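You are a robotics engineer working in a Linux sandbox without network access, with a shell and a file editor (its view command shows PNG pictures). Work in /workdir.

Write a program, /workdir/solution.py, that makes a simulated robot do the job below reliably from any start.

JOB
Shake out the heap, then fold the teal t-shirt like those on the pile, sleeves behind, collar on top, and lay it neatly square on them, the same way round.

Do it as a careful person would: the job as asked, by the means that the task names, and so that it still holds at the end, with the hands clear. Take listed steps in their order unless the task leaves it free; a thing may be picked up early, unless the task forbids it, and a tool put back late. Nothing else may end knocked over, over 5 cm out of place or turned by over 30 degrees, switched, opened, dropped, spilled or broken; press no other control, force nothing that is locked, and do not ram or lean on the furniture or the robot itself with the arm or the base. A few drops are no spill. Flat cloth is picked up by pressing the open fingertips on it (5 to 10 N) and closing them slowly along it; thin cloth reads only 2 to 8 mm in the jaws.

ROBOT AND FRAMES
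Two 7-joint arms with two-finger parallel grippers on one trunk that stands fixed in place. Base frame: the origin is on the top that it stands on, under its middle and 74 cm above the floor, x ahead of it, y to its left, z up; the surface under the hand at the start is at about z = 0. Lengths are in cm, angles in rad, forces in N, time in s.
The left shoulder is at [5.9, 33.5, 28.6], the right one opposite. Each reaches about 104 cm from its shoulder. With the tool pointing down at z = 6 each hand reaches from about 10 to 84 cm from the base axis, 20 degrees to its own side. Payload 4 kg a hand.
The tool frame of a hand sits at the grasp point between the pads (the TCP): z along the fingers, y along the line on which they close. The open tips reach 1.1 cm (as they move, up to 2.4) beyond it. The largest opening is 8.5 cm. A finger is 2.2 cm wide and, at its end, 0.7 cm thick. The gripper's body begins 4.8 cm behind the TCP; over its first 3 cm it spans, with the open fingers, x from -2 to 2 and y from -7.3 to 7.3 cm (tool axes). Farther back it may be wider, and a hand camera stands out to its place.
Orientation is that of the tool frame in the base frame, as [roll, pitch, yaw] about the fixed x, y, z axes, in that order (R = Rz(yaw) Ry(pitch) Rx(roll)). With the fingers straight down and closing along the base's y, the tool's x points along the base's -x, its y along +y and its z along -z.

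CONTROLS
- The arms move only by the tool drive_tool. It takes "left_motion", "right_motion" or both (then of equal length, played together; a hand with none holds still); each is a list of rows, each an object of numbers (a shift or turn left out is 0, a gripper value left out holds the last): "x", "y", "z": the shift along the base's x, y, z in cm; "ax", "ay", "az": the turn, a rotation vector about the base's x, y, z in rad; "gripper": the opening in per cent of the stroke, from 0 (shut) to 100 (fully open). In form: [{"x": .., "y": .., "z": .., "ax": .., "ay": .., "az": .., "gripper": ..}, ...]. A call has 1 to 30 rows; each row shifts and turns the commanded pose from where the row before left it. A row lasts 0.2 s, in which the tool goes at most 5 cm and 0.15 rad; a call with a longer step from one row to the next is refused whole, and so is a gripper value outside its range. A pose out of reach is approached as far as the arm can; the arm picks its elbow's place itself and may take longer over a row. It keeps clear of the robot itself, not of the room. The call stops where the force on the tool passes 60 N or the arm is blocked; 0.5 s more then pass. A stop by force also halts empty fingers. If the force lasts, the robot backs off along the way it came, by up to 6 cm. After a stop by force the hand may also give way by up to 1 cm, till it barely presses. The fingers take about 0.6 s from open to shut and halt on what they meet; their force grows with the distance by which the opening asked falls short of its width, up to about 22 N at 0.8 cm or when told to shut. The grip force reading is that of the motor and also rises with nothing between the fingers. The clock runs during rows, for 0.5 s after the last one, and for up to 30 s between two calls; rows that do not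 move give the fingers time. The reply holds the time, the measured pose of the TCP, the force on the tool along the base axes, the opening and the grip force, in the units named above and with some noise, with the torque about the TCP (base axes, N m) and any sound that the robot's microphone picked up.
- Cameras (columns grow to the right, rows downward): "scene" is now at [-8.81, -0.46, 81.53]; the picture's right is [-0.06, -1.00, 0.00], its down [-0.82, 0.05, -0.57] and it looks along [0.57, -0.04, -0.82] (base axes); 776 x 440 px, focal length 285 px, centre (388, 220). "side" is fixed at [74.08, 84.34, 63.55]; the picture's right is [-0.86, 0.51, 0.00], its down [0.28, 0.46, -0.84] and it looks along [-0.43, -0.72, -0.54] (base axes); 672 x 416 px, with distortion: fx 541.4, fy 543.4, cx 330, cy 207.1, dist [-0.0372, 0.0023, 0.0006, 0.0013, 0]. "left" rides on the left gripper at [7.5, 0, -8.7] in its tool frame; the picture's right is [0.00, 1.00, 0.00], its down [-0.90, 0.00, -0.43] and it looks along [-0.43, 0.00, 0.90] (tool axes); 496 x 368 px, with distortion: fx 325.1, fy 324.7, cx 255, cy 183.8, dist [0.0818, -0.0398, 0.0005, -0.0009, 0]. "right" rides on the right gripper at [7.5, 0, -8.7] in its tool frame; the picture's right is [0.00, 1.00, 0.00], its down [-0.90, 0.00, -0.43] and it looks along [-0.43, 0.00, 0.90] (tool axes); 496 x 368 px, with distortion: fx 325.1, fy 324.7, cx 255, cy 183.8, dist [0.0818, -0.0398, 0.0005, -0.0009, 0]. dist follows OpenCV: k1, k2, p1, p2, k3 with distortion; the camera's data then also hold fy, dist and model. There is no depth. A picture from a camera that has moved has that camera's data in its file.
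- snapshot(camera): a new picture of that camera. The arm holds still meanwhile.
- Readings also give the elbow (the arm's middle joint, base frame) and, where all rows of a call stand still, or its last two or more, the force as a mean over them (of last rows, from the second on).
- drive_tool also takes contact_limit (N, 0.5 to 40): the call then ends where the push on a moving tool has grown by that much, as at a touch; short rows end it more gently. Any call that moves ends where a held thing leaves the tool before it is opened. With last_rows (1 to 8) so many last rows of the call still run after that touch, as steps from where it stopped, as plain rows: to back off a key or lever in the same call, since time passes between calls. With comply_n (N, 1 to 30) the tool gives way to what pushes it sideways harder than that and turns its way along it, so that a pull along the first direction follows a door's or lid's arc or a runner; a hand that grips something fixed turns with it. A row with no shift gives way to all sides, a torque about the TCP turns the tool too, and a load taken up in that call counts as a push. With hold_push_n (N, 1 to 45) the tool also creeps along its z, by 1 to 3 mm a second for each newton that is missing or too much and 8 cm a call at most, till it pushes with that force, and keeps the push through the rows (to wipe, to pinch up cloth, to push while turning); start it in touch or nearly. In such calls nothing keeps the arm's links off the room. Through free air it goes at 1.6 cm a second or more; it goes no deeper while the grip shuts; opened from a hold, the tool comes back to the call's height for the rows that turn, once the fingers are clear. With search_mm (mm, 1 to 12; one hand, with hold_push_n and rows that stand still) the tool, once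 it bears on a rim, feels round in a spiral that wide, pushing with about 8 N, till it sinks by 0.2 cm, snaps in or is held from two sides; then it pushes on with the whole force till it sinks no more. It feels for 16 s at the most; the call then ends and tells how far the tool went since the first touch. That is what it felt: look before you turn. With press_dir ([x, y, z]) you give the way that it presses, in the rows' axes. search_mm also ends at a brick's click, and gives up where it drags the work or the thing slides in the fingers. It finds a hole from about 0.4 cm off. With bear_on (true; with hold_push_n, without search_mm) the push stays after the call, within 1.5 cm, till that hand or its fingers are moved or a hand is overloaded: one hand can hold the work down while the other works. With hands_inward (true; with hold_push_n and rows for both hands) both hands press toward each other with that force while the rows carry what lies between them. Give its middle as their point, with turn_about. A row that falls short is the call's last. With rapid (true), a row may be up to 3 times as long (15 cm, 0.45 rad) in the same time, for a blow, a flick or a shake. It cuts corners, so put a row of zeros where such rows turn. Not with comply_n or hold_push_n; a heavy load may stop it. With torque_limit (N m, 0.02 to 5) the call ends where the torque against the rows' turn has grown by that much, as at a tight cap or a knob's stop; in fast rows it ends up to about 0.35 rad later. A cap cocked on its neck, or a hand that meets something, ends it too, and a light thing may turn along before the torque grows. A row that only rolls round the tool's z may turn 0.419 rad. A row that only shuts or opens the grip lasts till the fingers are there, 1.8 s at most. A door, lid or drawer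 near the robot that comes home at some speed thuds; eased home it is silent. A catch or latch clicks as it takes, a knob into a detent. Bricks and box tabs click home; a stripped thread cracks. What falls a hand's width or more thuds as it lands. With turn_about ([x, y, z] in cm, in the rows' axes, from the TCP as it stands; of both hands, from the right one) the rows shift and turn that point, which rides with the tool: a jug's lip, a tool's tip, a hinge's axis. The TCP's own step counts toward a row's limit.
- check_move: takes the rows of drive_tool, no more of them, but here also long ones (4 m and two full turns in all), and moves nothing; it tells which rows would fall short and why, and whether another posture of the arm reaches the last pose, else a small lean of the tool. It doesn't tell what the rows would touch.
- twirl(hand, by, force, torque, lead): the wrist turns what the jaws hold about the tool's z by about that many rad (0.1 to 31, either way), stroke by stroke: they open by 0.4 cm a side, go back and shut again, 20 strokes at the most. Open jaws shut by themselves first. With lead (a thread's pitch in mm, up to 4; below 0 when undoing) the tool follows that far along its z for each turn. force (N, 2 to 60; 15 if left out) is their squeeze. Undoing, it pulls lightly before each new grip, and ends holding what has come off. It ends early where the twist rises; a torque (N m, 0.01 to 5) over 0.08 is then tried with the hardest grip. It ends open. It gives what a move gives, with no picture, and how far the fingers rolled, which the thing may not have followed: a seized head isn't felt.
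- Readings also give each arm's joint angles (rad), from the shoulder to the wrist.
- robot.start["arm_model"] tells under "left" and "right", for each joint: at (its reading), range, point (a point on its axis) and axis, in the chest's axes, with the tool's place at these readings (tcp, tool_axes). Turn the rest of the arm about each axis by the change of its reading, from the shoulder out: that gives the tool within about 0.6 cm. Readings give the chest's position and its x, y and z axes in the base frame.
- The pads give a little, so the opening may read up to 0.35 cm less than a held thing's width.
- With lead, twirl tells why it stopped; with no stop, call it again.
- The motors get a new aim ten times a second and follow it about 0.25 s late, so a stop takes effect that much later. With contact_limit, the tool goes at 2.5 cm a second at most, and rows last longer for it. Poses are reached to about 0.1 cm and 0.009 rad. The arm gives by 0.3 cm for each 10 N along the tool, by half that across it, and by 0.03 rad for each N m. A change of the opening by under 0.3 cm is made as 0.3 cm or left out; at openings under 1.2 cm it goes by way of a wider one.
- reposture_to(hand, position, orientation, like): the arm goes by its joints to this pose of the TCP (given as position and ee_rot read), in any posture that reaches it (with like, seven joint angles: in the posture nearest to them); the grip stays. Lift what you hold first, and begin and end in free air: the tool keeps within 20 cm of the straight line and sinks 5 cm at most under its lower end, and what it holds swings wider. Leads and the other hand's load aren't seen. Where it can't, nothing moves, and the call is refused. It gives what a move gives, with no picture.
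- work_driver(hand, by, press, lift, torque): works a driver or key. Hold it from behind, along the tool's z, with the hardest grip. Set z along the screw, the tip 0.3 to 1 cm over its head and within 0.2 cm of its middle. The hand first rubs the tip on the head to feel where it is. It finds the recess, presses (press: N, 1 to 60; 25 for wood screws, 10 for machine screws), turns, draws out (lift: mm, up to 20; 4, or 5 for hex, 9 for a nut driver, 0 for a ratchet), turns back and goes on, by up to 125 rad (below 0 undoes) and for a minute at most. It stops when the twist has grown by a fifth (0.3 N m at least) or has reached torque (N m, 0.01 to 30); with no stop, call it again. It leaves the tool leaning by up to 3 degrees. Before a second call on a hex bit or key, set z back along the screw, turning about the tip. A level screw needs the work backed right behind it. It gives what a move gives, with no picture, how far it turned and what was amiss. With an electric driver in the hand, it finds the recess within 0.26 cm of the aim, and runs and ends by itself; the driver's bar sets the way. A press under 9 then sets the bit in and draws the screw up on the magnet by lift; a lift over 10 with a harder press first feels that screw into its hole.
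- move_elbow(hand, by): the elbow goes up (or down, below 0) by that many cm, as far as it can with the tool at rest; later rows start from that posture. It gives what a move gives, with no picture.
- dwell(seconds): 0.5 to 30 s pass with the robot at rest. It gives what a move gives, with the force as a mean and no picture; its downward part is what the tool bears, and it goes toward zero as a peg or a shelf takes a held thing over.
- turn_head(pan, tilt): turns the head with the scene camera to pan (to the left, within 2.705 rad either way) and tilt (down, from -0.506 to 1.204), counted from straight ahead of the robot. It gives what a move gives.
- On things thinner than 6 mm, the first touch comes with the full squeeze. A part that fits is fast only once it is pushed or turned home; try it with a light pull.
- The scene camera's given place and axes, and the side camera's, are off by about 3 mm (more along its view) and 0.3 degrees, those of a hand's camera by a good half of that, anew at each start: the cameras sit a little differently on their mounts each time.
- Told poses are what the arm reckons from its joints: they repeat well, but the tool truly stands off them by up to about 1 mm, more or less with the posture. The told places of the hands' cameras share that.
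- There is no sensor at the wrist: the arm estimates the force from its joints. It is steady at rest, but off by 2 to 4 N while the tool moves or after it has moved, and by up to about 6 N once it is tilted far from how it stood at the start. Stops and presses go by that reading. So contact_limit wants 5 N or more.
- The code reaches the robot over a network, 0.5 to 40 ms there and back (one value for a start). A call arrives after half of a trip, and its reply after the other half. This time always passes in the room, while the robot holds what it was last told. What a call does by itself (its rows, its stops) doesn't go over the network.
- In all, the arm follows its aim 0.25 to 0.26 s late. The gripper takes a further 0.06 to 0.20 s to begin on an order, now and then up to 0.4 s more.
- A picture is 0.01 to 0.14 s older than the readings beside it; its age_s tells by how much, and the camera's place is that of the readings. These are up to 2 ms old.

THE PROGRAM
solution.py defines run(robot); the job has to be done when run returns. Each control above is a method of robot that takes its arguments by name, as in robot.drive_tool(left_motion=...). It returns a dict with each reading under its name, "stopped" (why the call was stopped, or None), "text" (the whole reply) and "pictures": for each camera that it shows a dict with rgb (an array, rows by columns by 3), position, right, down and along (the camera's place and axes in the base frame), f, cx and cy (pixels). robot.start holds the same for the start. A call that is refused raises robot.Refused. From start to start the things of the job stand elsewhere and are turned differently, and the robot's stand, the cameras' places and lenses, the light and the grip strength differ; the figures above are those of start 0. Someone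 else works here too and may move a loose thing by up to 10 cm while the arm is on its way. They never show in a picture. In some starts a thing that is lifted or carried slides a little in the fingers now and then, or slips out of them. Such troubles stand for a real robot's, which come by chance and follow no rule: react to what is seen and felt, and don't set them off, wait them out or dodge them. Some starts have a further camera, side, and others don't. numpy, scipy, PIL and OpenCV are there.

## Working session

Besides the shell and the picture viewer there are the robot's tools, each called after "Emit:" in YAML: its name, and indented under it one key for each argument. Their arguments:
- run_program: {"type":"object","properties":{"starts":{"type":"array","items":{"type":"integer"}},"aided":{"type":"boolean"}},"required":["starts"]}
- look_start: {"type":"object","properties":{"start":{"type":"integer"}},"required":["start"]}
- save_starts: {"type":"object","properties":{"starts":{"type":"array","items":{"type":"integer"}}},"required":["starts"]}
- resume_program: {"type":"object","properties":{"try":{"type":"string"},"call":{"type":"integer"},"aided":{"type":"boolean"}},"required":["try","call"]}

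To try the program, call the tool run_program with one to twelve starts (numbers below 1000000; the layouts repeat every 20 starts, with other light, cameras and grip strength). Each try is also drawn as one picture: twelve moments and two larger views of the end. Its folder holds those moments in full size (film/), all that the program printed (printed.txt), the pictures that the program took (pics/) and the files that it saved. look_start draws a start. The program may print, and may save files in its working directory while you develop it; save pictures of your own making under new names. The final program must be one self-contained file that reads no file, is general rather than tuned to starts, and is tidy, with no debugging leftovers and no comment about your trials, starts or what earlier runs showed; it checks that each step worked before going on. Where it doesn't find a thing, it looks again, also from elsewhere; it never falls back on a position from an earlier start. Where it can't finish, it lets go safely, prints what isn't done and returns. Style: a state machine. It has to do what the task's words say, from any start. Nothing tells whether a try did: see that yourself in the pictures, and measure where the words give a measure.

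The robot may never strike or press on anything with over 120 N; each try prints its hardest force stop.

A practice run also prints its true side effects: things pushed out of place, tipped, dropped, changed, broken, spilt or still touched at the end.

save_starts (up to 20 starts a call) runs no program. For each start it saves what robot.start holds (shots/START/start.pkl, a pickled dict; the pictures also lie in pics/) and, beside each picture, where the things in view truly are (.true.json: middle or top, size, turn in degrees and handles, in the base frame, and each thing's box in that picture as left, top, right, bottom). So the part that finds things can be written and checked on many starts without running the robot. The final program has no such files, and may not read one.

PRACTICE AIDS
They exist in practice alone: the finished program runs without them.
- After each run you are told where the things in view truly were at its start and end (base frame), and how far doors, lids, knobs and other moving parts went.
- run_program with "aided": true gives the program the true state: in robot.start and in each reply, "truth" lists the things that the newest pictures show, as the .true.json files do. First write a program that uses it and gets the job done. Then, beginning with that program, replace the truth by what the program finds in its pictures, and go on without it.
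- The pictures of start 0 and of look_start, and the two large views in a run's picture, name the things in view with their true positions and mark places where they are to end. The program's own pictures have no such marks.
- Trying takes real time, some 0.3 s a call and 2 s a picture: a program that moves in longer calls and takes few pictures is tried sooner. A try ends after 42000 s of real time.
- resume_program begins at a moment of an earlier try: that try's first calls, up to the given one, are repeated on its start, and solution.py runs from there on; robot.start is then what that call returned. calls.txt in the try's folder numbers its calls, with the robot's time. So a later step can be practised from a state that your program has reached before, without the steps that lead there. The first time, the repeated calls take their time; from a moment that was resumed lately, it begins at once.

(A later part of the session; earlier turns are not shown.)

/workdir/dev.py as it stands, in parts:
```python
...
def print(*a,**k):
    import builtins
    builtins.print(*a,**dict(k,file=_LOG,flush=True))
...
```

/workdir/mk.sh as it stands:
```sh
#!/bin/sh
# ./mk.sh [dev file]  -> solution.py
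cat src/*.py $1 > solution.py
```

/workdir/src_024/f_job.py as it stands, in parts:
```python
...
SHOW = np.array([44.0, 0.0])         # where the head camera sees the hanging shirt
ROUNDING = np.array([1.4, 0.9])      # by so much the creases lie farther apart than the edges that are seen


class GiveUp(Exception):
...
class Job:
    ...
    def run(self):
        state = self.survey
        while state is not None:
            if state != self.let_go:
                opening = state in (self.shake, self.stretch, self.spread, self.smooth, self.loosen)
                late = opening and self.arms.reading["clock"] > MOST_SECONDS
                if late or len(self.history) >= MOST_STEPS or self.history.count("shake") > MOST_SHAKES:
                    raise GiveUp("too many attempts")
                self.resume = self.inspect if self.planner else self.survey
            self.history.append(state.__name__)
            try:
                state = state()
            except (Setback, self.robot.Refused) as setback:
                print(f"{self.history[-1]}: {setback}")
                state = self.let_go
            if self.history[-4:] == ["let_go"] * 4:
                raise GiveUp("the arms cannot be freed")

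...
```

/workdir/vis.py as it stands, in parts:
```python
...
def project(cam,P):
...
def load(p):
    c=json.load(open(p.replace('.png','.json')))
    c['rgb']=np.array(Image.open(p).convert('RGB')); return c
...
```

```bash
cd /workdir && sed -n 290,540p src/f_job.py
```

```text
        return sum(length(place - miss) < 6.0 for miss in self.misses)

    def pinch(self, goals, pinch, retry=None):
        """Pinches the shirt if it still lies as it was seen; after a miss the state retry may try twice more."""
        otherwise = self.resume
        if retry and self.history[-5::2] != [retry.__name__] * 3:
            self.resume = retry
        try:
            self.arms.approach(goals, pinch)
        except Setback:
            self.misses += [goal[:2] for goal in goals.values()]
            raise
        now = View([without(self.arms.picture("scene"), self.pile.body())], 0.6)
        bare = morph(self.view.seen & ~self.view.teal & ~self.shirt, cv2.MORPH_ERODE, 2.5)
        if area(morph(now.teal & bare & self.table & (self.planner.off_pile > 8), cv2.MORPH_OPEN, 0.5)) > 25:
            raise Setback("the shirt has been moved")
        self.arms.pinch(goals, pinch)
        self.misses += [goal[:2] for hand, goal in goals.items() if not self.arms.holds(hand)]
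        self.arms.check_hold(goals)
        self.misses, self.hold, self.resume = [], None, otherwise

    # ---- opening the shirt

    def shake(self):
        """Takes the shirt by one end, shakes it and draws it out over the table."""
        way, _ = longest_way(self.shirt)
        ways = [way, -way, *direction(np.arange(12) * np.pi / 6)]
        middle, options = PLACES[self.shirt].mean(0), []
        for tip, outward in (tip_of(self.shirt, way) for way in ways):
            missed = self.missed_at(tip)
            worth = min(length(tip - grip) for grip in self.grips or [middle]) - 3.0 * missed ** 2
            if area(self.shirt) < HEAP_AREA:
                worth -= 0.3 * length(tip)
            for (hand, other), flip in itertools.product((HANDS, HANDS[::-1]), (0.0, np.pi)):
                grip = poses(tip - (AT_TIP.inset + 1.2 * missed) * outward, 0.0, heading_of(outward) + flip)
                grip[3] = azimuth(hand, grip) + wrap(grip[3] - azimuth(hand, grip))
                margin = min(ease({hand: grip[None], other: PARKED[other][None]}),
                             sample(self.planner.room, grip[:2]) + 2.0)
                options.append((worth + 5 * min(margin - 1.0, 0.0) + 0.05 * margin, hand, grip))
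        _, hand, grip = max(options, key=lambda option: option[0])
        self.pinch({hand: grip}, AT_TIP)
        self.draw_out(hand)
        return self.inspect

    def draw_out(self, hand):
        """Shakes the shirt that one hand holds and draws it out over the table."""
        path, here = self.planner.lane(hand), self.arms.pose[hand]
        self.face = UNKNOWN
        high = {hand: reaching(hand, poses(0.5 * (path[0, :2] + path[2, :2]), 66.0, path[1, 3]))}
        self.arms.move(leg({hand: in_reach(hand, shifted(here, z=max(18.0 - here[2], 0.0)))}, FAST),
                       leg(high, FAST), *shaking(high, 2, 10.0), leg({hand: path[0]}, FAST))
        self.arms.check_hold([hand])
        self.arms.follow({hand: path}, [7.0] * 4, 70)
        self.grips = [path[-3, :2]]

    def hang(self, paths, pinch, widest, strokes):
        """Pinches the shirt with both hands, lifts it, pulls it just taut and shakes it."""
        def apart(by):
            line = unit(self.arms.pose["left"][:2] - self.arms.pose["right"][:2])
            return {hand: shifted(self.arms.pose[hand], sign * by / 2 * line) for hand, sign in zip(HANDS, (1, -1))}

        self.pinch(at(paths, 0), pinch)
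        self.face = UNKNOWN
        self.arms.move(leg(at(paths, 1)), leg(at(paths, 2), FAST), leg(at(paths, 3), FAST))
        self.arms.check_hold(HANDS)
        span = length(self.arms.pose["left"][:2] - self.arms.pose["right"][:2])
        taut = self.arms.move(leg(apart(max(widest - span, 1.0)), 0.5), contact_limit=6.0)
        self.arms.check_hold(HANDS)
        eased = apart(-2.0 if taut else 0.0)
        self.arms.move(leg(eased), *shaking(eased, strokes, 7.0), leg(rows=1))
        self.arms.check_hold(HANDS)

    def lay(self, paths):
        """Carries the hanging shirt to the start of the paths and lays it along them."""
        way = carried(*(np.array([pair[hand] for hand in HANDS]) for pair in (self.arms.pose, at(paths, 0))), [0.5, 1])
        self.arms.move(*[leg(dict(zip(HANDS, way[:, i]))) for i in (0, 1)], leg(rows=1))
        self.arms.follow(paths, [BRISK, BRISK, BRISK, STEADY], 45)
        self.grips = [path[-3, :2] for path in paths.values()]

    def stretch(self):
        """Lifts the drawn-out shirt by both ends and lays it down, which leaves it folded just once."""
        way, _ = longest_way(self.shirt)
        grips = []
        for sign in (-1, 1):
            tip, outward = tip_of(self.shirt, sign * way)
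            grips.append(poses(tip - (AT_END.inset + self.missed_at(tip)) * outward, 0.0, heading_of(sign * outward)))
        chord = length(grips[1][:2] - grips[0][:2])
        options = [(min(margin, 1.0) + self.planner.sheet_lay(at(paths, -1))[0], paths)
                   for margin, paths, _ in self.ways_to_hang(grips, chord - 2.0, 44.0)]
        if not options:
            return self.shake
        self.hang(max(options, key=lambda option: option[0])[1], AT_END, 54.0, 1)
        self.lay(self.planner.sheet_lay(self.arms.pose)[1])
        return self.inspect

    def hang_and_lay(self, hold):
        """Hangs the shirt up open, looks for its print and lays it flat, face down if the arms can."""
        paths, first = self.plan
        self.hang(paths, AT_CORNER, hold.widest, hold.strokes)
        start, end = self.arms.pose[first], self.arms.pose[HANDS[first == "left"]]
        line = unit(end[:2] - start[:2])
        along, depth = np.meshgrid(np.arange(4, length(end[:2] - start[:2]), CELL), np.arange(5, 40, CELL))
        picture = without(self.arms.picture("scene"), self.pile.emblem_patch())
        colour, seen = resample(picture, at_height(start[:2] + along[..., None] * line, start[2] - depth))
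        near_side = left_of(line) * np.sign(-left_of(line) @ start[:2])
        shows_print = area(is_yellow(colour) & seen & morph(is_teal(colour), cv2.MORPH_CLOSE, 3.0)) > 1.0
        side = hold.side_for(line, near_side if shows_print else -near_side)
        lay, face = self.planner.flat_lay(hold, self.arms.pose, first, side)
        self.lay(lay[1])
        self.face, self.hold = face, hold
        return self.inspect

    def spread(self):
        """Opens the shirt by the hem and the cuff of one side, which lets either face be laid down."""
        return self.hang_and_lay(BY_SIDE)

    def loosen(self):
        """Hangs the shirt by its shoulders, so that a turned-over hem falls open."""
        return self.hang_and_lay(BY_SHOULDERS)

    def smooth(self):
        """Hangs the shirt by its hem and lays it down smooth."""
        return self.hang_and_lay(BY_HEM)

    # ---- folding

    def fold(self, tracks, pinch, retry):
        """Runs a fold in the way that is easiest for the arms, and lets go."""
        ways = [both_hands(self.frame.tracks(tracks), first) for first in HANDS]
        paths = self.arms.unwound(max(ways, key=lambda way: way[0])[1])
        self.pinch(at(paths, 0), pinch, retry)
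        self.arms.follow(paths, [BRISK] * 5 + [STEADY], 38)

    def fold_side(self, shape, side, retry):
        """Folds a side over to the width of the pile, so that the collar stays in the middle.

        A sleeve that has slid into itself comes out as it is pulled, and is taken farther for that."""
        corner = corner_near(self.frame.to_pattern(outline(self.shirt)), on_side(HEM, side), unit([side, -1.0]), 7.0)
        if corner is None:
            raise Setback("a corner of the hem is not flat")
        starts = np.array([corner + [-side * AT_SIDE.inset, 1.5], shape.sleeve(side)])
        for_collar = np.clip(0.6 * side * shape.collar(self.view.seen), -1.0, 0.7)
        for_sleeve = np.clip(0.6 * (side * starts[1, 0] - 20.3), -0.9, 0.0)
        half = self.pile.size[1] / 2 + np.array([0.0, max(for_collar + for_sleeve, -1.4)])
        starts[:, 0] -= side * 0.7 * np.array([self.missed_at(place) for place in self.frame.to_table(starts)])
        self.fold(side_fold_tracks(side, starts, half), AT_SIDE, retry)

    def fold_first_side(self):
        """Folds one side with its sleeve onto the back."""
        shape = self.look_down(PATTERN, 0.4, TORSO)
        self.fold_side(shape, 1, self.fold_first_side)
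        return self.fold_second_side

    def fold_second_side(self):
        """Folds the other side, so that the shirt gets the width of those on the pile."""
        half = (self.pile.size[1] + ROUNDING[1]) / 2
        shape = self.look_down(np.minimum(PATTERN, [half + 1.0, 99]), 0.5, BODY, half)
        folded, flat = shape.sides()
        if np.abs(folded - half).max() > 2.5 or abs(flat[:len(TORSO)].mean() + HEM[0]) > 3.0:
            raise Setback("the first side is not folded straight")
        self.fold_side(shape, -1, self.fold_second_side)
        return self.fold_half

    def fold_half(self):
        """Folds the hem up to the shoulders."""
        shape = self.look_down(np.clip(PATTERN, [-12, -9], [12, 99]), 0.6, BODY)
        widths = shape.widths()
        if np.abs(widths - self.pile.size[1]).max() > 4.0:
            raise Setback("the sides are not folded straight")
        spacing = widths[:3].mean() / 2 - 1.8
        crease = self.neck_end(shape, [-7, -6, 6, 7], 46.9).mean() - self.pile.size[0] - ROUNDING[0] - 0.6
        hem = shape.ends([spacing, -spacing])[0] + 0.5 * bool(self.misses)
        self.fold(half_fold_tracks(hem, crease, spacing), AT_HEM, self.fold_half)
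        return self.stack

    def stack(self):
        """Takes the folded shirt by its fold and lays it on the pile, which turns its front up."""
        self.watch_pile(0.7)
        shape = self.look_down(np.array([[-13, 19.0], [13, 19], [13, 48], [-13, 48]]), 1.0, BODY[BODY > 25])
        low, high = np.percentile(shape.points, [0.5, 99.5], axis=0)
        wanted = self.pile.size + ROUNDING
        size = [max(high[1], self.neck_end(shape, [-8, 8], wanted[0]).mean()) - low[1], high[0] - low[0]]
        if np.abs(size - wanted).max() > 2.4 or area(self.shirt) < 0.84 * np.prod(high - low):
            raise Setback("the shirt is not folded square")
        end = (size[0] + self.pile.size[0]) / 2 - AT_FOLD.gathered + 0.8
        fold = shape.ends([GRIP_SPACING, -GRIP_SPACING])[0]
        paths = self.arms.unwound(self.planner.stacking(self.frame, fold, end)[1])
        self.pinch(at(paths, 0), AT_FOLD, self.stack)
        self.arms.move(*[leg(at(paths, i), STEADY) for i in range(1, 4)])
        self.arms.check_hold(HANDS)
        self.resume = self.check_stack
        self.arms.move(*[leg(at(paths, i), STEADY) for i in range(4, 8)])
        self.arms.check_hold(HANDS)
        self.arms.follow(paths, [STEADY] * 4, 40)
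        return self.check_stack

    def check_stack(self):
        """Ends the job if the shirt lies square on the pile."""
        self.resume = self.take_back if self.history[-3] == "check_stack" else self.check_stack
        now = self.measure_pile(self.pile.middle)
        if now.top < self.pile.top + 0.7:
            return self.inspect
        if not self.pile.matches(now):
            raise Setback("the shirt does not lie square on the pile")
        self.arms.park()
        return None

    def take_back(self):
        """Lifts the shirt straight off the pile and draws it out over the table."""
        hand = HANDS[int(self.pile.middle[1] < 0)]
        grip = poses(self.pile.middle, self.pile.top + 1.0)
        grip[3] = azimuth(hand, grip)
        self.arms.approach({hand: grip}, ON_PILE)
        self.arms.pinch([hand], ON_PILE)
        self.arms.check_hold([hand])
        self.arms.move(leg({hand: reaching(hand, shifted(grip, z=45.0))}))
        self.draw_out(hand)
        return self.inspect

    # ---- after a setback

    def let_go(self):
        """Puts down whatever is still held and clears the hands."""
        self.arms.settle(HANDS)
        lifted = [hand for hand in HANDS if self.arms.holds(hand) and self.arms.pose[hand][2] > 8.0]
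        try:
            if lifted and self.history[-2] != "let_go":
                other = HANDS[lifted[0] == "left"]
                self.arms.release([other])
                self.arms.travel({other: PARKED[other]})
                self.draw_out(lifted[0])
        finally:
            self.arms.release(HANDS)
        return self.resume


def run(robot):
    job = Job(robot)
    try:
        job.run()
        print("The shirt lies folded on the pile.")
    except GiveUp as reason:
        print(f"The shirt is not folded and on the pile: {reason}.")
```

```bash
cd /workdir && python - <<'E'
import re
p='src/f_job.py'
s=open(p).read()
s=s.replace('''ROUNDING = np.array([1.4, 0.9])      # by so much the creases lie farther apart than the edges that are seen
''','''ROUNDING = np.array([1.4, 0.9])      # by so much the creases lie farther apart than the edges that are seen
UNMEASURABLE = (ArithmeticError, IndexError, ValueError, cv2.error)      # what an empty or odd outline raises
''')
s=s.replace('''            except (Setback, self.robot.Refused) as setback:
                print(f"{self.history[-1]}: {setback}")''','''            except (Setback, self.robot.Refused, *UNMEASURABLE) as setback:
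                print(f"{self.history[-1]}: {setback}")''')
open(p,'w').write(s)
E
diff -r src src_024; ./mk.sh dev.py; (for a in "12 1" "15 2" "2 3"; do (timeout 500 python mock.py $a 2>&1 | tail -4 | cut -c1-220) & done; wait); ./mk.sh; md5sum solution.py; python -m pyflakes solution.py 2>&1 | head; grep -n -i -E "open\(|truth|debug|start [0-9]|trial|pickle" solution.py
```

```text
diff -r src/f_job.py src_024/f_job.py
11d10
< UNMEASURABLE = (ArithmeticError, IndexError, ValueError, cv2.error)      # what an empty or odd outline raises
84c83
<             except (Setback, self.robot.Refused, *UNMEASURABLE) as setback:
---
>             except (Setback, self.robot.Refused) as setback:
reposture left [-0.3   0.18 -0.    1.67  0.    1.29  0.3 ] 0.0
363bfc3b41edf1c6874d44997963cff2  solution.py
python3.13: No module named pyflakes
```

```bash
cd /workdir && nproc && ./mk.sh dev.py && (time timeout 400 python mock.py 12 1 > /tmp/m12.txt 2>&1); tail -5 /tmp/m12.txt | cut -c1-200; ls -t runs | head -3; tail -12 runs/mock_12_1/log.txt 2>/dev/null | cut -c1-160; ./mk.sh; md5sum solution.py
```

```text
2
reposture left [-0.3   0.18 -0.    1.67  0.    1.29  0.3 ] 0.0
mock_12_1
mock_2_3
mock_15_2
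  220 snap left [[36.7, 43.0, 5.2], [18.4, 36.6, 5.2], [37.4, 39.5, 5.2], [30.4, 34.6, 5.2]] neck [34.7, 34.3, 5.2] open 0 top 0
  emblem off [-0.0, 1.1]
  221 snap scene [[36.7, 43.0, 5.2], [18.4, 36.6, 5.2], [37.4, 39.5, 5.2], [30.4, 34.6, 5.2]] neck [34.7, 34.3, 5.2] open 0 top 0
  222 snap left [[36.7, 43.0, 5.2], [18.4, 36.6, 5.2], [37.4, 39.5, 5.2], [30.4, 34.6, 5.2]] neck [34.7, 34.3, 5.2] open 0 top 0
  223 snap right [[36.7, 43.0, 5.2], [18.4, 36.6, 5.2], [37.4, 39.5, 5.2], [30.4, 34.6, 5.2]] neck [34.7, 34.3, 5.2] open 0 top 0
  224 62s clk 210.6 turn_ 0 ['pan', 'tilt'] l[42.0, 44.0, 30.6] w8.5 F[0.0, 0.0, 0.3] q3=0.0 q7=0.3 r[42.0, -44.0, 30.6] w8.5 F[0.1, -0.1, 0.0] q3=0.2 q7=0.3 
  225 snap scene [[36.7, 43.0, 5.2], [18.4, 36.6, 5.2], [37.4, 39.5, 5.2], [30.4, 34.6, 5.2]] neck [34.7, 34.3, 5.2] open 0 top 0
  226 62s clk 210.6 turn_ 0 ['pan', 'tilt'] l[42.0, 44.0, 30.6] w8.5 F[0.0, 0.0, 0.3] q3=0.0 q7=0.3 r[42.0, -44.0, 30.6] w8.5 F[0.1, -0.1, 0.0] q3=0.2 q7=0.3 
  227 snap scene [[36.7, 43.0, 5.2], [18.4, 36.6, 5.2], [37.4, 39.5, 5.2], [30.4, 34.6, 5.2]] neck [34.7, 34.3, 5.2] open 0 top 0
  228 62s clk 210.6 turn_ 0 ['pan', 'tilt'] l[42.0, 44.0, 30.6] w8.5 F[0.0, 0.0, 0.3] q3=0.0 q7=0.3 r[42.0, -44.0, 30.6] w8.5 F[0.1, -0.1, 0.0] q3=0.2 q7=0.3 
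GIVEUP the shirt is not on the table
END survey inspect shake inspect stretch inspect shake inspect stretch inspect spread inspect loosen inspect fold_first_side fold_second_side fold_half stack ch
363bfc3b41edf1c6874d44997963cff2  solution.py
real	1m3.284s
user	1m2.655s
sys	0m0.902s
```

```bash
cd /workdir && cp -r src src_025 && cp solution.py solution_G.py.txt && tail -12 solution.py && md5sum solution.py
```

```text
        finally:
            self.arms.release(HANDS)
        return self.resume


def run(robot):
    job = Job(robot)
    try:
        job.run()
        print("The shirt lies folded on the pile.")
    except GiveUp as reason:
        print(f"The shirt is not folded and on the pile: {reason}.")
363bfc3b41edf1c6874d44997963cff2  solution.py
```

Emit:
run_program:
  starts: [112,113,114,115,116,117,118,119,120,121,122,123]
  aided: false

```text
start 112: the program ran to its end; ended at 351 s after 164 calls; force stops 0; side effects: none; picture: runs/025_start112/film.png
truly, at the start (base frame, cm): teal t-shirt middle [35.9, 5.6, 3.5], its own corners (two of the hem, then the upper outer ends) [[30.0, 0.2, 0.2], [34.0, 6.9, 0.1], [44.1, -0.2, 0.1], [26.5, 6.5, 0.4]], the middle of its top edge [46.1, 8.3, 0.2], 17% lying open; folded teal t-shirt middle [29.2, 39.7, 3.9], turned -131.0 degrees; folded teal t-shirt middle [29.9, 38.9, 1.8], turned -132.0 degrees; shirt board middle [28.7, 39.7, 0.4], turned -132.0 degrees
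truly, at the end (base frame, cm): teal t-shirt middle [28.8, 39.8, 6.1], its own corners (two of the hem, then the upper outer ends) [[42.5, 36.7, 5.5], [33.8, 30.3, 5.6], [33.2, 38.2, 6.1], [29.3, 37.1, 6.8]], the middle of its top edge [38.3, 32.1, 5.1], 29% lying open; folded teal t-shirt middle [29.2, 39.7, 3.9], turned -131.0 degrees; folded teal t-shirt middle [29.9, 38.9, 1.8], turned -132.0 degrees; shirt board middle [28.7, 39.7, 0.4], turned -132.0 degrees
The shirt lies folded on the pile.

start 113: the program ran to its end; ended at 535 s after 260 calls; force stops 0; side effects: none; picture: runs/025_start113/film.png
truly, at the start (base frame, cm): teal t-shirt middle [37.6, 4.1, 3.7], its own corners (two of the hem, then the upper outer ends) [[43.3, 0.2, 0.2], [38.0, 1.2, 0.2], [29.2, 11.2, 0.1], [43.1, 7.6, 0.5]], the middle of its top edge [35.5, 7.1, 5.7], 16% lying open; folded teal t-shirt middle [35.3, 36.3, 3.9], turned -144.0 degrees; folded teal t-shirt middle [34.8, 35.0, 1.8], turned -146.0 degrees; shirt board middle [34.9, 36.4, 0.4], turned -145.0 degrees
truly, at the end (base frame, cm): teal t-shirt middle [34.5, 37.1, 6.2], its own corners (two of the hem, then the upper outer ends) [[45.7, 30.1, 5.6], [36.9, 26.1, 5.4], [38.9, 35.0, 6.3], [32.7, 33.4, 6.6]], the middle of its top edge [42.8, 28.1, 5.3], 28% lying open; folded teal t-shirt middle [35.3, 36.3, 3.9], turned -144.0 degrees; folded teal t-shirt middle [34.8, 35.0, 1.8], turned -146.0 degrees; shirt board middle [34.9, 36.4, 0.4], turned -145.0 degrees
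spread: the right hand holds no cloth
Cloth has caught on a finger.
Cloth has caught on a finger.
The shirt lies folded on the pile.

start 114: the program ran to its end; ended at 401 s after 193 calls; force stops 0; side effects: none; picture: runs/025_start114/film.png
truly, at the start (base frame, cm): teal t-shirt middle [35.9, 5.6, 3.5], its own corners (two of the hem, then the upper outer ends) [[30.0, 0.2, 0.2], [34.0, 6.9, 0.1], [44.1, -0.2, 0.1], [26.5, 6.5, 0.4]], the middle of its top edge [46.1, 8.3, 0.2], 17% lying open; folded teal t-shirt middle [31.4, 40.4, 3.9], turned -138.0 degrees; folded teal t-shirt middle [31.4, 39.4, 1.8], turned -139.0 degrees; shirt board middle [31.0, 40.4, 0.4], turned -138.0 degrees
truly, at the end (base frame, cm): teal t-shirt middle [31.1, 40.5, 6.2], its own corners (two of the hem, then the upper outer ends) [[40.4, 35.6, 5.6], [32.0, 28.9, 5.1], [34.2, 34.7, 7.6], [30.7, 36.0, 7.3]], the middle of its top edge [40.4, 31.6, 4.2], 30% lying open; folded teal t-shirt middle [31.4, 40.4, 3.9], turned -138.0 degrees; folded teal t-shirt middle [31.4, 39.4, 1.8], turned -139.0 degrees; shirt board middle [31.0, 40.4, 0.4], turned -138.0 degrees
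The shirt lies folded on the pile.

start 115: the program ran to its end; ended at 404 s after 194 calls; force stops 0; side effects: none; picture: runs/025_start115/film.png
truly, at the start (base frame, cm): teal t-shirt middle [37.6, 4.1, 3.7], its own corners (two of the hem, then the upper outer ends) [[43.3, 0.2, 0.2], [38.0, 1.2, 0.2], [29.2, 11.2, 0.1], [43.1, 7.6, 0.5]], the middle of its top edge [35.5, 7.0, 5.7], 16% lying open; folded teal t-shirt middle [29.9, 41.2, 3.9], turned -142.0 degrees; folded teal t-shirt middle [29.5, 40.0, 1.8], turned -144.0 degrees; shirt board middle [29.4, 41.3, 0.4], turned -143.0 degrees
truly, at the end (base frame, cm): teal t-shirt middle [29.1, 41.1, 6.1], its own corners (two of the hem, then the upper outer ends) [[41.1, 38.4, 5.7], [27.8, 33.8, 5.7], [32.4, 35.1, 5.1], [30.9, 34.4, 6.0]], the middle of its top edge [36.9, 30.1, 2.9], 32% lying open; folded teal t-shirt middle [29.9, 41.3, 3.9], turned -142.0 degrees; folded teal t-shirt middle [29.5, 40.0, 1.8], turned -144.0 degrees; shirt board middle [29.4, 41.3, 0.4], turned -143.0 degrees
The shirt lies folded on the pile.

start 116: the program ran to its end; ended at 295 s after 146 calls; force stops 0; side effects: none; picture: runs/025_start116/film.png
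truly, at the start (base frame, cm): teal t-shirt middle [35.9, 5.6, 3.5], its own corners (two of the hem, then the upper outer ends) [[30.0, 0.2, 0.2], [34.0, 6.9, 0.1], [44.1, -0.2, 0.1], [26.5, 6.5, 0.4]], the middle of its top edge [46.1, 8.3, 0.2], 17% lying open; folded teal t-shirt middle [33.3, 36.3, 3.9], turned -126.0 degrees; folded teal t-shirt middle [34.2, 35.8, 1.8], turned -127.0 degrees; shirt board middle [32.8, 36.2, 0.4], turned -127.0 degrees
truly, at the end (base frame, cm): teal t-shirt middle [32.9, 37.1, 6.2], its own corners (two of the hem, then the upper outer ends) [[44.6, 33.6, 6.1], [36.5, 24.2, 6.8], [34.3, 36.8, 5.4], [36.8, 35.4, 6.0]], the middle of its top edge [42.1, 29.5, 5.5], 29% lying open; folded teal t-shirt middle [33.3, 36.3, 3.9], turned -126.0 degrees; folded teal t-shirt middle [34.2, 35.8, 1.8], turned -127.0 degrees; shirt board middle [32.8, 36.2, 0.4], turned -127.0 degrees
The shirt lies folded on the pile.

start 117: the program ran to its end; ended at 427 s after 207 calls; force stops 0; side effects: none; picture: runs/025_start117/film.png
truly, at the start (base frame, cm): teal t-shirt middle [37.6, 4.1, 3.7], its own corners (two of the hem, then the upper outer ends) [[43.3, 0.2, 0.2], [38.0, 1.2, 0.2], [29.2, 11.2, 0.1], [43.1, 7.6, 0.5]], the middle of its top edge [35.5, 7.0, 5.7], 16% lying open; folded teal t-shirt middle [27.1, 42.9, 3.9], turned -136.0 degrees; folded teal t-shirt middle [27.2, 42.1, 1.8], turned -137.0 degrees; shirt board middle [26.6, 42.8, 0.4], turned -136.0 degrees
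truly, at the end (base frame, cm): teal t-shirt middle [26.3, 43.3, 6.3], its own corners (two of the hem, then the upper outer ends) [[38.5, 40.6, 5.1], [27.3, 34.1, 6.2], [32.4, 42.7, 5.7], [25.1, 37.0, 7.3]], the middle of its top edge [35.9, 33.8, 4.6], 29% lying open; folded teal t-shirt middle [27.1, 42.9, 3.9], turned -136.0 degrees; folded teal t-shirt middle [27.2, 42.1, 1.8], turned -137.0 degrees; shirt board middle [26.6, 42.8, 0.4], turned -136.0 degrees
The shirt lies folded on the pile.

start 118: the program ran to its end; ended at 359 s after 157 calls; force stops 0; side effects: none; picture: runs/025_start118/film.png
truly, at the start (base frame, cm): teal t-shirt middle [34.5, 4.4, 3.7], its own corners (two of the hem, then the upper outer ends) [[28.8, 8.3, 0.2], [34.1, 7.3, 0.2], [43.0, -2.7, 0.1], [29.0, 0.9, 0.5]], the middle of its top edge [36.6, 1.5, 5.7], 17% lying open; folded teal t-shirt middle [29.1, 40.5, 3.9], turned -134.0 degrees; folded teal t-shirt middle [29.4, 39.8, 1.8], turned -135.0 degrees; shirt board middle [28.6, 40.5, 0.4], turned -134.0 degrees
truly, at the end (base frame, cm): teal t-shirt middle [28.3, 41.1, 6.2], its own corners (two of the hem, then the upper outer ends) [[39.6, 38.2, 5.4], [30.8, 29.9, 5.8], [33.4, 39.8, 5.5], [36.3, 41.2, 7.2]], the middle of its top edge [37.3, 31.7, 5.0], 29% lying open; folded teal t-shirt middle [29.1, 40.5, 3.9], turned -134.0 degrees; folded teal t-shirt middle [29.4, 39.8, 1.8], turned -135.0 degrees; shirt board middle [28.6, 40.5, 0.4], turned -134.0 degrees
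The shirt lies folded on the pile.

start 119: the program ran to its end; ended at 433 s after 201 calls; force stops 0; side effects: none; picture: runs/025_start119/film.png
truly, at the start (base frame, cm): teal t-shirt middle [35.9, 5.6, 3.5], its own corners (two of the hem, then the upper outer ends) [[30.0, 0.2, 0.2], [34.0, 6.9, 0.1], [44.1, -0.2, 0.1], [26.5, 6.5, 0.4]], the middle of its top edge [46.1, 8.3, 0.2], 17% lying open; folded teal t-shirt middle [29.8, 38.7, 3.9], turned -127.0 degrees; folded teal t-shirt middle [30.7, 38.2, 1.8], turned -128.0 degrees; shirt board middle [29.3, 38.6, 0.4], turned -128.0 degrees
truly, at the end (base frame, cm): teal t-shirt middle [28.2, 40.1, 6.3], its own corners (two of the hem, then the upper outer ends) [[39.4, 36.2, 5.5], [33.3, 31.5, 6.7], [29.6, 38.6, 6.8], [32.9, 37.5, 5.9]], the middle of its top edge [38.0, 31.8, 5.1], 28% lying open; folded teal t-shirt middle [29.2, 39.4, 3.9], turned -129.0 degrees; folded teal t-shirt middle [30.3, 38.6, 1.8], turned -129.0 degrees; shirt board middle [29.3, 38.6, 0.4], turned -128.0 degrees
The shirt lies folded on the pile.

start 120: the program ran to its end; ended at 316 s after 150 calls; force stops 0; side effects: none; picture: runs/025_start120/film.png
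truly, at the start (base frame, cm): teal t-shirt middle [35.9, 5.6, 3.5], its own corners (two of the hem, then the upper outer ends) [[30.0, 0.2, 0.2], [34.0, 6.9, 0.1], [44.1, -0.2, 0.1], [26.5, 6.5, 0.4]], the middle of its top edge [46.1, 8.3, 0.2], 17% lying open; folded teal t-shirt middle [29.4, 42.2, 3.9], turned -138.0 degrees; folded teal t-shirt middle [29.3, 41.3, 1.8], turned -139.0 degrees; shirt board middle [28.9, 42.2, 0.4], turned -139.0 degrees
truly, at the end (base frame, cm): teal t-shirt middle [28.9, 41.6, 6.0], its own corners (two of the hem, then the upper outer ends) [[39.5, 36.8, 5.8], [30.9, 30.7, 5.4], [34.1, 37.8, 5.6], [28.6, 37.0, 6.4]], the middle of its top edge [38.1, 33.0, 4.0], 30% lying open; folded teal t-shirt middle [29.4, 42.2, 3.9], turned -138.0 degrees; folded teal t-shirt middle [29.3, 41.3, 1.8], turned -139.0 degrees; shirt board middle [28.9, 42.2, 0.4], turned -139.0 degrees
The shirt lies folded on the pile.

start 121: the program ran to its end; ended at 399 s after 195 calls; force stops 0; side effects: none; picture: runs/025_start121/film.png
truly, at the start (base frame, cm): teal t-shirt middle [36.2, 2.9, 3.5], its own corners (two of the hem, then the upper outer ends) [[42.2, 8.3, 0.2], [38.1, 1.6, 0.1], [28.0, 8.7, 0.1], [45.6, 2.0, 0.4]], the middle of its top edge [26.0, 0.2, 0.2], 17% lying open; folded teal t-shirt middle [29.7, 41.0, 3.9], turned -137.0 degrees; folded teal t-shirt middle [29.7, 40.1, 1.8], turned -139.0 degrees; shirt board middle [29.2, 41.0, 0.4], turned -138.0 degrees
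truly, at the end (base frame, cm): teal t-shirt middle [29.1, 41.4, 6.2], its own corners (two of the hem, then the upper outer ends) [[39.0, 36.7, 6.1], [30.5, 28.6, 5.9], [33.2, 38.9, 5.4], [30.0, 41.0, 6.1]], the middle of its top edge [37.7, 31.9, 4.9], 29% lying open; folded teal t-shirt middle [29.7, 41.0, 3.9], turned -137.0 degrees; folded teal t-shirt middle [29.7, 40.1, 1.8], turned -139.0 degrees; shirt board middle [29.2, 41.0, 0.4], turned -138.0 degrees
shake: stopped in row 9 (right hand): the held thing left the tool; the commanded pose is now the measured one
The shirt lies folded on the pile.

start 122: the program ran to its end; ended at 345 s after 164 calls; force stops 0; side effects: none; picture: runs/025_start122/film.png
truly, at the start (base frame, cm): teal t-shirt middle [35.9, 5.6, 3.5], its own corners (two of the hem, then the upper outer ends) [[30.0, 0.2, 0.2], [34.0, 6.9, 0.1], [44.1, -0.2, 0.1], [26.5, 6.5, 0.4]], the middle of its top edge [46.1, 8.3, 0.2], 17% lying open; folded teal t-shirt middle [29.0, 41.2, 3.9], turned -122.0 degrees; folded teal t-shirt middle [29.9, 40.8, 1.8], turned -124.0 degrees; shirt board middle [28.5, 41.1, 0.4], turned -123.0 degrees
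truly, at the end (base frame, cm): teal t-shirt middle [28.6, 41.6, 6.1], its own corners (two of the hem, then the upper outer ends) [[39.8, 39.0, 5.8], [33.6, 29.4, 5.8], [34.7, 41.4, 5.9], [29.5, 38.1, 6.4]], the middle of its top edge [40.2, 36.2, 4.9], 30% lying open; folded teal t-shirt middle [28.9, 41.2, 3.9], turned -122.0 degrees; folded teal t-shirt middle [29.9, 40.8, 1.8], turned -124.0 degrees; shirt board middle [28.5, 41.1, 0.4], turned -123.0 degrees
The shirt lies folded on the pile.

start 123: the program ran to its end; ended at 461 s after 216 calls; force stops 0; side effects: none; picture: runs/025_start123/film.png
truly, at the start (base frame, cm): teal t-shirt middle [34.5, 4.4, 3.7], its own corners (two of the hem, then the upper outer ends) [[28.8, 8.3, 0.2], [34.1, 7.3, 0.2], [43.0, -2.7, 0.1], [29.0, 0.9, 0.5]], the middle of its top edge [36.6, 1.4, 5.7], 17% lying open; folded teal t-shirt middle [29.0, 39.8, 3.9], turned -142.0 degrees; folded teal t-shirt middle [28.7, 38.7, 1.8], turned -143.0 degrees; shirt board middle [28.5, 39.9, 0.4], turned -142.0 degrees
truly, at the end (base frame, cm): teal t-shirt middle [28.6, 40.3, 6.1], its own corners (two of the hem, then the upper outer ends) [[39.1, 35.5, 5.9], [29.1, 29.5, 5.6], [29.0, 32.5, 5.9], [36.7, 38.7, 6.3]], the middle of its top edge [36.3, 29.8, 4.5], 30% lying open; folded teal t-shirt middle [29.0, 39.8, 3.9], turned -142.0 degrees; folded teal t-shirt middle [28.7, 38.7, 1.8], turned -143.0 degrees; shirt board middle [28.5, 39.9, 0.4], turned -142.0 degrees
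The shirt lies folded on the pile.
```

```bash
cd /workdir && md5sum solution.py && cat ce.py && cat ends.json | cut -c1-600 && ls runs/025_start112 runs/025_start112/film && ls runs/025_start112/pics | tail -8
```

```text
363bfc3b41edf1c6874d44997963cff2  solution.py
import sys,glob,re,os
from vis import *
# ce.py batch scale ncols starts [pile]: last overhead picture of clean runs in the axes of the true top pile shirt (ends.json)
ENDS=json.load(open('ends.json')); rows=[]; S=int(sys.argv[2])
for i in (sys.argv[4].split(',') if sys.argv[4]!='all' else ENDS):
    d=f'runs/{sys.argv[1]}_start{i}'
    if not os.path.isdir(d): continue
    x,y,yaw,x0,y0,yaw0=ENDS[i]
    ps=sorted(p for p in glob.glob(d+'/pics/*.png') if 'left' in p or 'right' in p)
    for tag in (['pile'] if len(sys.argv)>5 else [])+['end']:
        if tag=='end': p=ps[-2]; mid=np.array([x,y]); ang=np.radians(yaw+90); z=6.4
        else: p=[q for q in ps if not os.path.basename(q).startswith('000')][0]; mid=np.array([x0,y0]); ang=np.radians(yaw0+90); z=4.2
        c=load(p); R=17
        V,U=np.meshgrid(np.linspace(R,-R,S),np.linspace(R,-R,S),indexing='ij'); e=np.array([np.cos(ang),np.sin(ang)]); f=np.array([-e[1],e[0]])
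        P=mid+V[...,None]*e+U[...,None]*f; u,v=project(c,np.concatenate([P,np.full((S,S,1),z)],-1))
        im=cv2.remap(c['rgb'],u.astype(np.float32),v.astype(np.float32),cv2.INTER_CUBIC); im=np.clip(im*(140/max(np.median(im[S//4:3*S//4,S//4:3*S//4,1]),70)),0,255).astype(np.uint8)
        px=lambda a,b:(int((R-a)/2/R*S),int((R-b)/2/R*S))
        cv2.rectangle(im,px(10.75,12.2),px(-10.75,-12.2),(255,255,255),1)
        cv2.rectangle(im,px(13.25,14.7),px(-13.25,-14.7),(255,80,80),1)
        cv2.line(im,px(0,17),px(0,14.7),(255,255,255),1)
        cv2.putText(im,f"s{i} {tag}",(2,12),0,0.45,(255,255,0),1); rows.append(im)
save('v/a.png',sheet(rows,int(sys.argv[3]))); print(len(rows))
{"100":[29.4,42.2,-138,29.4,42.2,-138],"101":[29.7,41.0,-137,29.7,41.0,-137],"102":[29.0,41.2,-122,29.0,41.2,-122],"103":[28.8,41.0,-145,29.0,39.8,-142],"104":[31.1,39.4,-123,31.2,39.4,-123],"105":[27.7,41.2,-131,27.7,41.2,-131],"107":[29.7,39.0,-142,30.2,38.3,-138],"108":[27.7,41.4,-126,27.7,41.4,-126],"109":[27.4,43.9,-137,27.9,43.5,-136],"110":[30.4,40.3,-131,30.4,40.3,-131],"111":[29.3,40.3,-143,29.3,40.3,-143]}
runs/025_start112:
calls.txt
film
film.png
pics
printed.txt
solution.py

runs/025_start112/film:
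00_0s.png
01_25s.png
02_50s.png
03_82s.png
04_103s.png
05_129s.png
06_159s.png
07_185s.png
08_219s.png
09_248s.png
10_293s.png
11_351s.png
180_left.json
180_left.png
181_right.json
181_right.png
183_right.json
183_right.png
185_right.json
185_right.png
```

```bash
cd /workdir && python - <<'E'
import json
E=json.load(open('ends.json'))
new={"112":[29.2,39.7,-131,29.2,39.7,-131],"113":[35.3,36.3,-144,35.3,36.3,-144],"114":[31.4,40.4,-138,31.4,40.4,-138],"115":[29.9,41.3,-142,29.9,41.2,-142],
"116":[33.3,36.3,-126,33.3,36.3,-126],"117":[27.1,42.9,-136,27.1,42.9,-136],"118":[29.1,40.5,-134,29.1,40.5,-134],"119":[29.2,39.4,-129,29.8,38.7,-127],
"120":[29.4,42.2,-138,29.4,42.2,-138],"121":[29.7,41.0,-137,29.7,41.0,-137],"122":[28.9,41.2,-122,29.0,41.2,-122],"123":[29.0,39.8,-142,29.0,39.8,-142]}
E.update(new); json.dump(E,open('ends.json','w'))
import numpy as np
T={"112":([28.8,39.8],[38.3,32.1,5.1]),"113":([34.5,37.1],[42.8,28.1,5.3]),"114":([31.1,40.5],[40.4,31.6,4.2]),"115":([29.1,41.1],[36.9,30.1,2.9]),"116":([32.9,37.1],[42.1,29.5,5.5]),"117":([26.3,43.3],[35.9,33.8,4.6]),
"118":([28.3,41.1],[37.3,31.7,5.0]),"119":([28.2,40.1],[38.0,31.8,5.1]),"120":([28.9,41.6],[38.1,33.0,4.0]),"121":([29.1,41.4],[37.7,31.9,4.9]),"122":([28.6,41.6],[40.2,36.2,4.9]),"123":([28.6,40.3],[36.3,29.8,4.5])}
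for k,(m,c) in T.items():
    x,y,yaw=new[k][:3]; a=np.radians(yaw+90); e=np.array([np.cos(a),np.sin(a)]); f=np.array([-e[1],e[0]]); o=np.array([x,y])
    print(k,'middle along/across %.1f %.1f'%((m-o)@e,(m-o)@f),' top-edge middle along/across/z %.1f %.1f %.1f'%((c[:2]-o)@e,(c[:2]-o)@f,c[2]))
E
python ce.py 025 380 4 all
```

```text
112 middle along/across -0.4 -0.2  top-edge middle along/across/z 11.9 0.2 5.1
113 middle along/across -1.1 -0.2  top-edge middle along/across/z 11.0 1.2 5.3
114 middle along/across -0.3 -0.2  top-edge middle along/across/z 12.6 0.8 4.2
115 middle along/across -0.3 -0.8  top-edge middle along/across/z 13.1 -1.4 2.9
116 middle along/across -0.8 0.4  top-edge middle along/across/z 11.1 -0.3 5.5
117 middle along/across -0.8 -0.3  top-edge middle along/across/z 12.7 0.0 4.6
118 middle along/across -1.0 -0.1  top-edge middle along/across/z 12.0 -0.6 5.0
119 middle along/across -1.2 -0.1  top-edge middle along/across/z 11.6 -0.4 5.1
120 middle along/across 0.1 -0.8  top-edge middle along/across/z 12.7 0.3 4.0
121 middle along/across -0.7 -0.2  top-edge middle along/across/z 12.1 -0.4 4.9
122 middle along/across -0.5 0.2  top-edge middle along/across/z 12.2 1.7 4.9
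123 middle along/across -0.6 -0.0  top-edge middle along/across/z 12.4 -0.4 4.5
12
```

View /workdir/v/a.png

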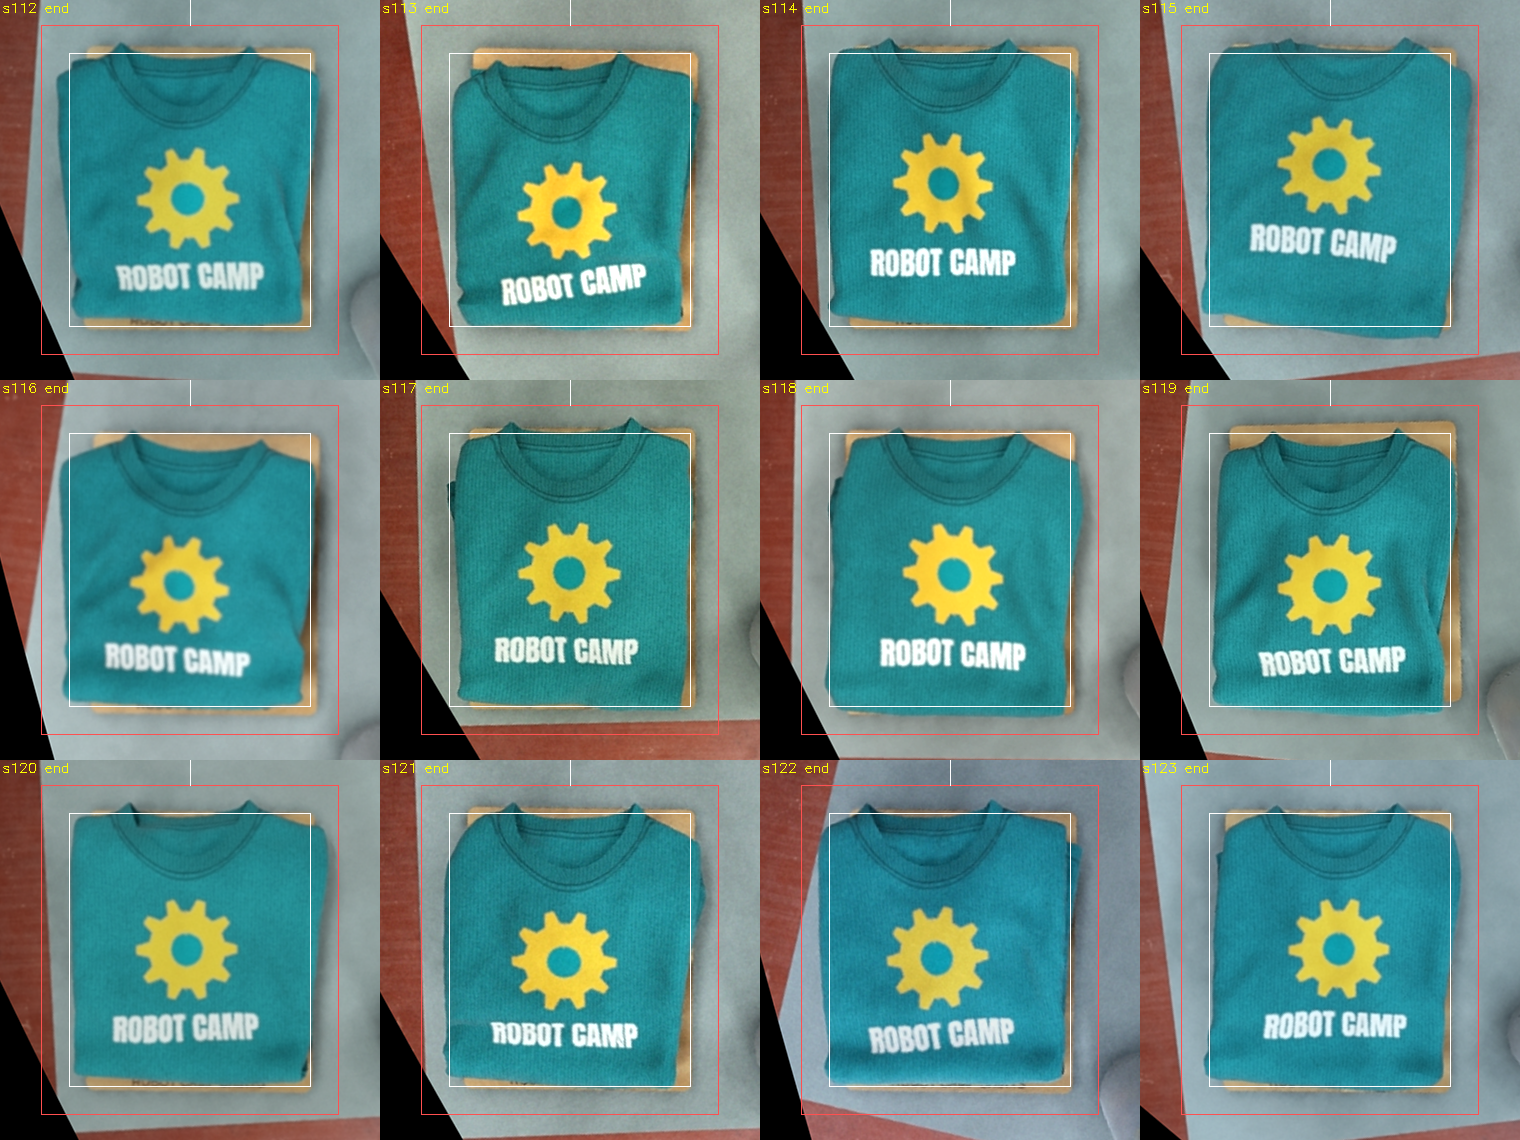

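```bash
cd /workdir && cat > me.py <<'E'
import sys,glob,os
from vis import *
# me.py batch starts: outline of the stacked shirt against the true top pile shirt (21.5 x 24.4)
ENDS=json.load(open('ends.json'))
for i in sys.argv[2].split(','):
    d=f'runs/{sys.argv[1]}_start{i}'; x,y,yaw=ENDS[i][:3]
    ps=sorted(p for p in glob.glob(d+'/pics/*.png') if 'left' in p or 'right' in p)
    c=load(ps[-2]); R=18; S=360; ang=np.radians(yaw+90)
    V,U=np.meshgrid(np.linspace(R,-R,S),np.linspace(R,-R,S),indexing='ij'); e=np.array([np.cos(ang),np.sin(ang)]); f=np.array([-e[1],e[0]])
    P=np.array([x,y])+V[...,None]*e+U[...,None]*f; u,v=project(c,np.concatenate([P,np.full((S,S,1),5.5)],-1))
    im=cv2.GaussianBlur(cv2.remap(c['rgb'],u.astype(np.float32),v.astype(np.float32),cv2.INTER_LINEAR).astype(np.float32),(0,0),1.5)+1
    r,g,b=np.moveaxis(im,-1,0); m=((r<0.62*np.minimum(g,b))&(g>22)).astype(np.uint8)
    cs,_=cv2.findContours(m,cv2.RETR_EXTERNAL,cv2.CHAIN_APPROX_NONE); k=max(cs,key=cv2.contourArea)
    m=cv2.drawContours(np.zeros_like(m),[k],0,1,-1)>0
    a,b_=V[m],U[m]
    rows=[(U[j][m[j]].max(),U[j][m[j]].min()) for j in range(S) if abs(V[j,0])<9 and m[j].any()]
    cols=[(V[:,j][m[:,j]].max(),V[:,j][m[:,j]].min()) for j in range(S) if abs(U[0,j])<8.5 and m[:,j].any()]
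    rows,cols=np.array(rows),np.array(cols); med=np.r_[np.median(cols,0),np.median(rows,0)]
    ext=np.array([a.max(),a.min(),b_.max(),b_.min()]); sg=np.array([1,-1,1,-1]); ref=np.array([12.2,12.2,10.75,10.75])
    print(i,'size %.1f x %.1f'%(np.ptp(b_),np.ptp(a)),' outermost vs pile (collar,fold,l,r)',np.round(sg*ext-ref,1),' median edge',np.round(sg*med-ref,1),' beyond own edge %.1f'%(sg*(ext-med)).max())
E
python me.py 025 112,113,114,115,116,117,118,119,120,121,122,123; cat oe.py | head -20
```

```text
112 size 24.0 x 25.7  outermost vs pile (collar,fold,l,r) [1.1 0.2 1.5 0.9]  median edge [-0.2 -0.1  0.9 -0.2]  beyond own edge 1.3
113 size 22.6 x 25.1  outermost vs pile (collar,fold,l,r) [0.1 0.6 0.1 0.9]  median edge [-1.2  0.3 -0.3 -0.3]  beyond own edge 1.3
114 size 22.9 x 26.1  outermost vs pile (collar,fold,l,r) [1.4 0.3 0.4 0.9]  median edge [ 0.4  0.1  0.4 -0.1]  beyond own edge 1.0
115 size 24.6 x 27.4  outermost vs pile (collar,fold,l,r) [1.5 1.5 1.  2. ]  median edge [0.7 0.8 0.5 1.3]  beyond own edge 0.8
116 size 23.2 x 25.1  outermost vs pile (collar,fold,l,r) [0.3 0.4 1.2 0.4]  median edge [-1.2  0.3  0.9  0.1]  beyond own edge 1.5
117 size 22.2 x 26.6  outermost vs pile (collar,fold,l,r) [1.5 0.7 0.4 0.2]  median edge [ 0.2  0.1 -0.4 -0.3]  beyond own edge 1.3
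118 size 23.5 x 26.1  outermost vs pile (collar,fold,l,r) [0.5 1.2 0.7 1.2]  median edge [-0.4  1.1  0.1  0.2]  beyond own edge 1.0
119 size 22.2 x 26.0  outermost vs pile (collar,fold,l,r) [0.4 1.2 0.  0.6]  median edge [-0.8  0.9 -0.3 -0.2]  beyond own edge 1.2
120 size 23.5 x 25.8  outermost vs pile (collar,fold,l,r) [1.3 0.1 0.2 1.7]  median edge [-0.  -0.2  0.1  0.8]  beyond own edge 1.3
121 size 23.8 x 25.8  outermost vs pile (collar,fold,l,r) [1.  0.4 0.8 1.4]  median edge [-0.2  0.2  0.7  0.1]  beyond own edge 1.4
122 size 24.0 x 25.8  outermost vs pile (collar,fold,l,r) [ 1.4 -0.   1.3  1.1]  median edge [-0.  -0.1  1.2 -0.2]  beyond own edge 1.4
123 size 23.5 x 26.1  outermost vs pile (collar,fold,l,r) [1.  0.7 0.7 1.2]  median edge [-0.   0.3 -0.2  0.4]  beyond own edge 1.0
import sys,glob,os
from vis import *
# oe.py batch starts count ncols size: the last overhead pictures (before the pile check) of clean runs, top view turned to the neck
rows=[]; S=int(sys.argv[5])
for i in sys.argv[2].split(','):
    d=f'runs/{sys.argv[1]}_start{i}'; ims=[]
    ps=sorted(p for p in glob.glob(d+'/pics/*.png') if 'left' in p or 'right' in p)[:-2]
    for p in ps:
        c=load(p)
        if c['along'][2]>-0.995 or c['position'][2]<38: continue
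        rgb=c['rgb'].astype(int); teal=(rgb[...,1]>rgb[...,0]*1.6+8)&(rgb[...,2]>rgb[...,0]*1.6+8)
        mid=np.array(c['position'][:2]); R=32; ang=np.radians(130)
        V,U=np.meshgrid(np.linspace(R,-R,S),np.linspace(R,-R,S),indexing='ij'); e=np.array([np.cos(ang),np.sin(ang)]); f=np.array([-e[1],e[0]])
        mid=np.array([34.,-1.])
        P=mid+V[...,None]*e+U[...,None]*f; u,v=project(c,np.concatenate([P,np.full((S,S,1),0.5)],-1))
        im=cv2.remap(c['rgb'],u.astype(np.float32),v.astype(np.float32),cv2.INTER_CUBIC)
        im=np.clip(im*1.35,0,255).astype(np.uint8)
        if np.linalg.norm(np.array(c['position'][:2])-[29,41])<12: continue
        cv2.putText(im,f"s{i} {os.path.basename(p)[:-4]}",(2,12),0,0.45,(255,255,0),1); ims.append(im)
    n=int(sys.argv[3]); ims=ims[-n:]; rows+=[np.zeros((S,S,3),np.uint8)]*(n-len(ims))+ims
```

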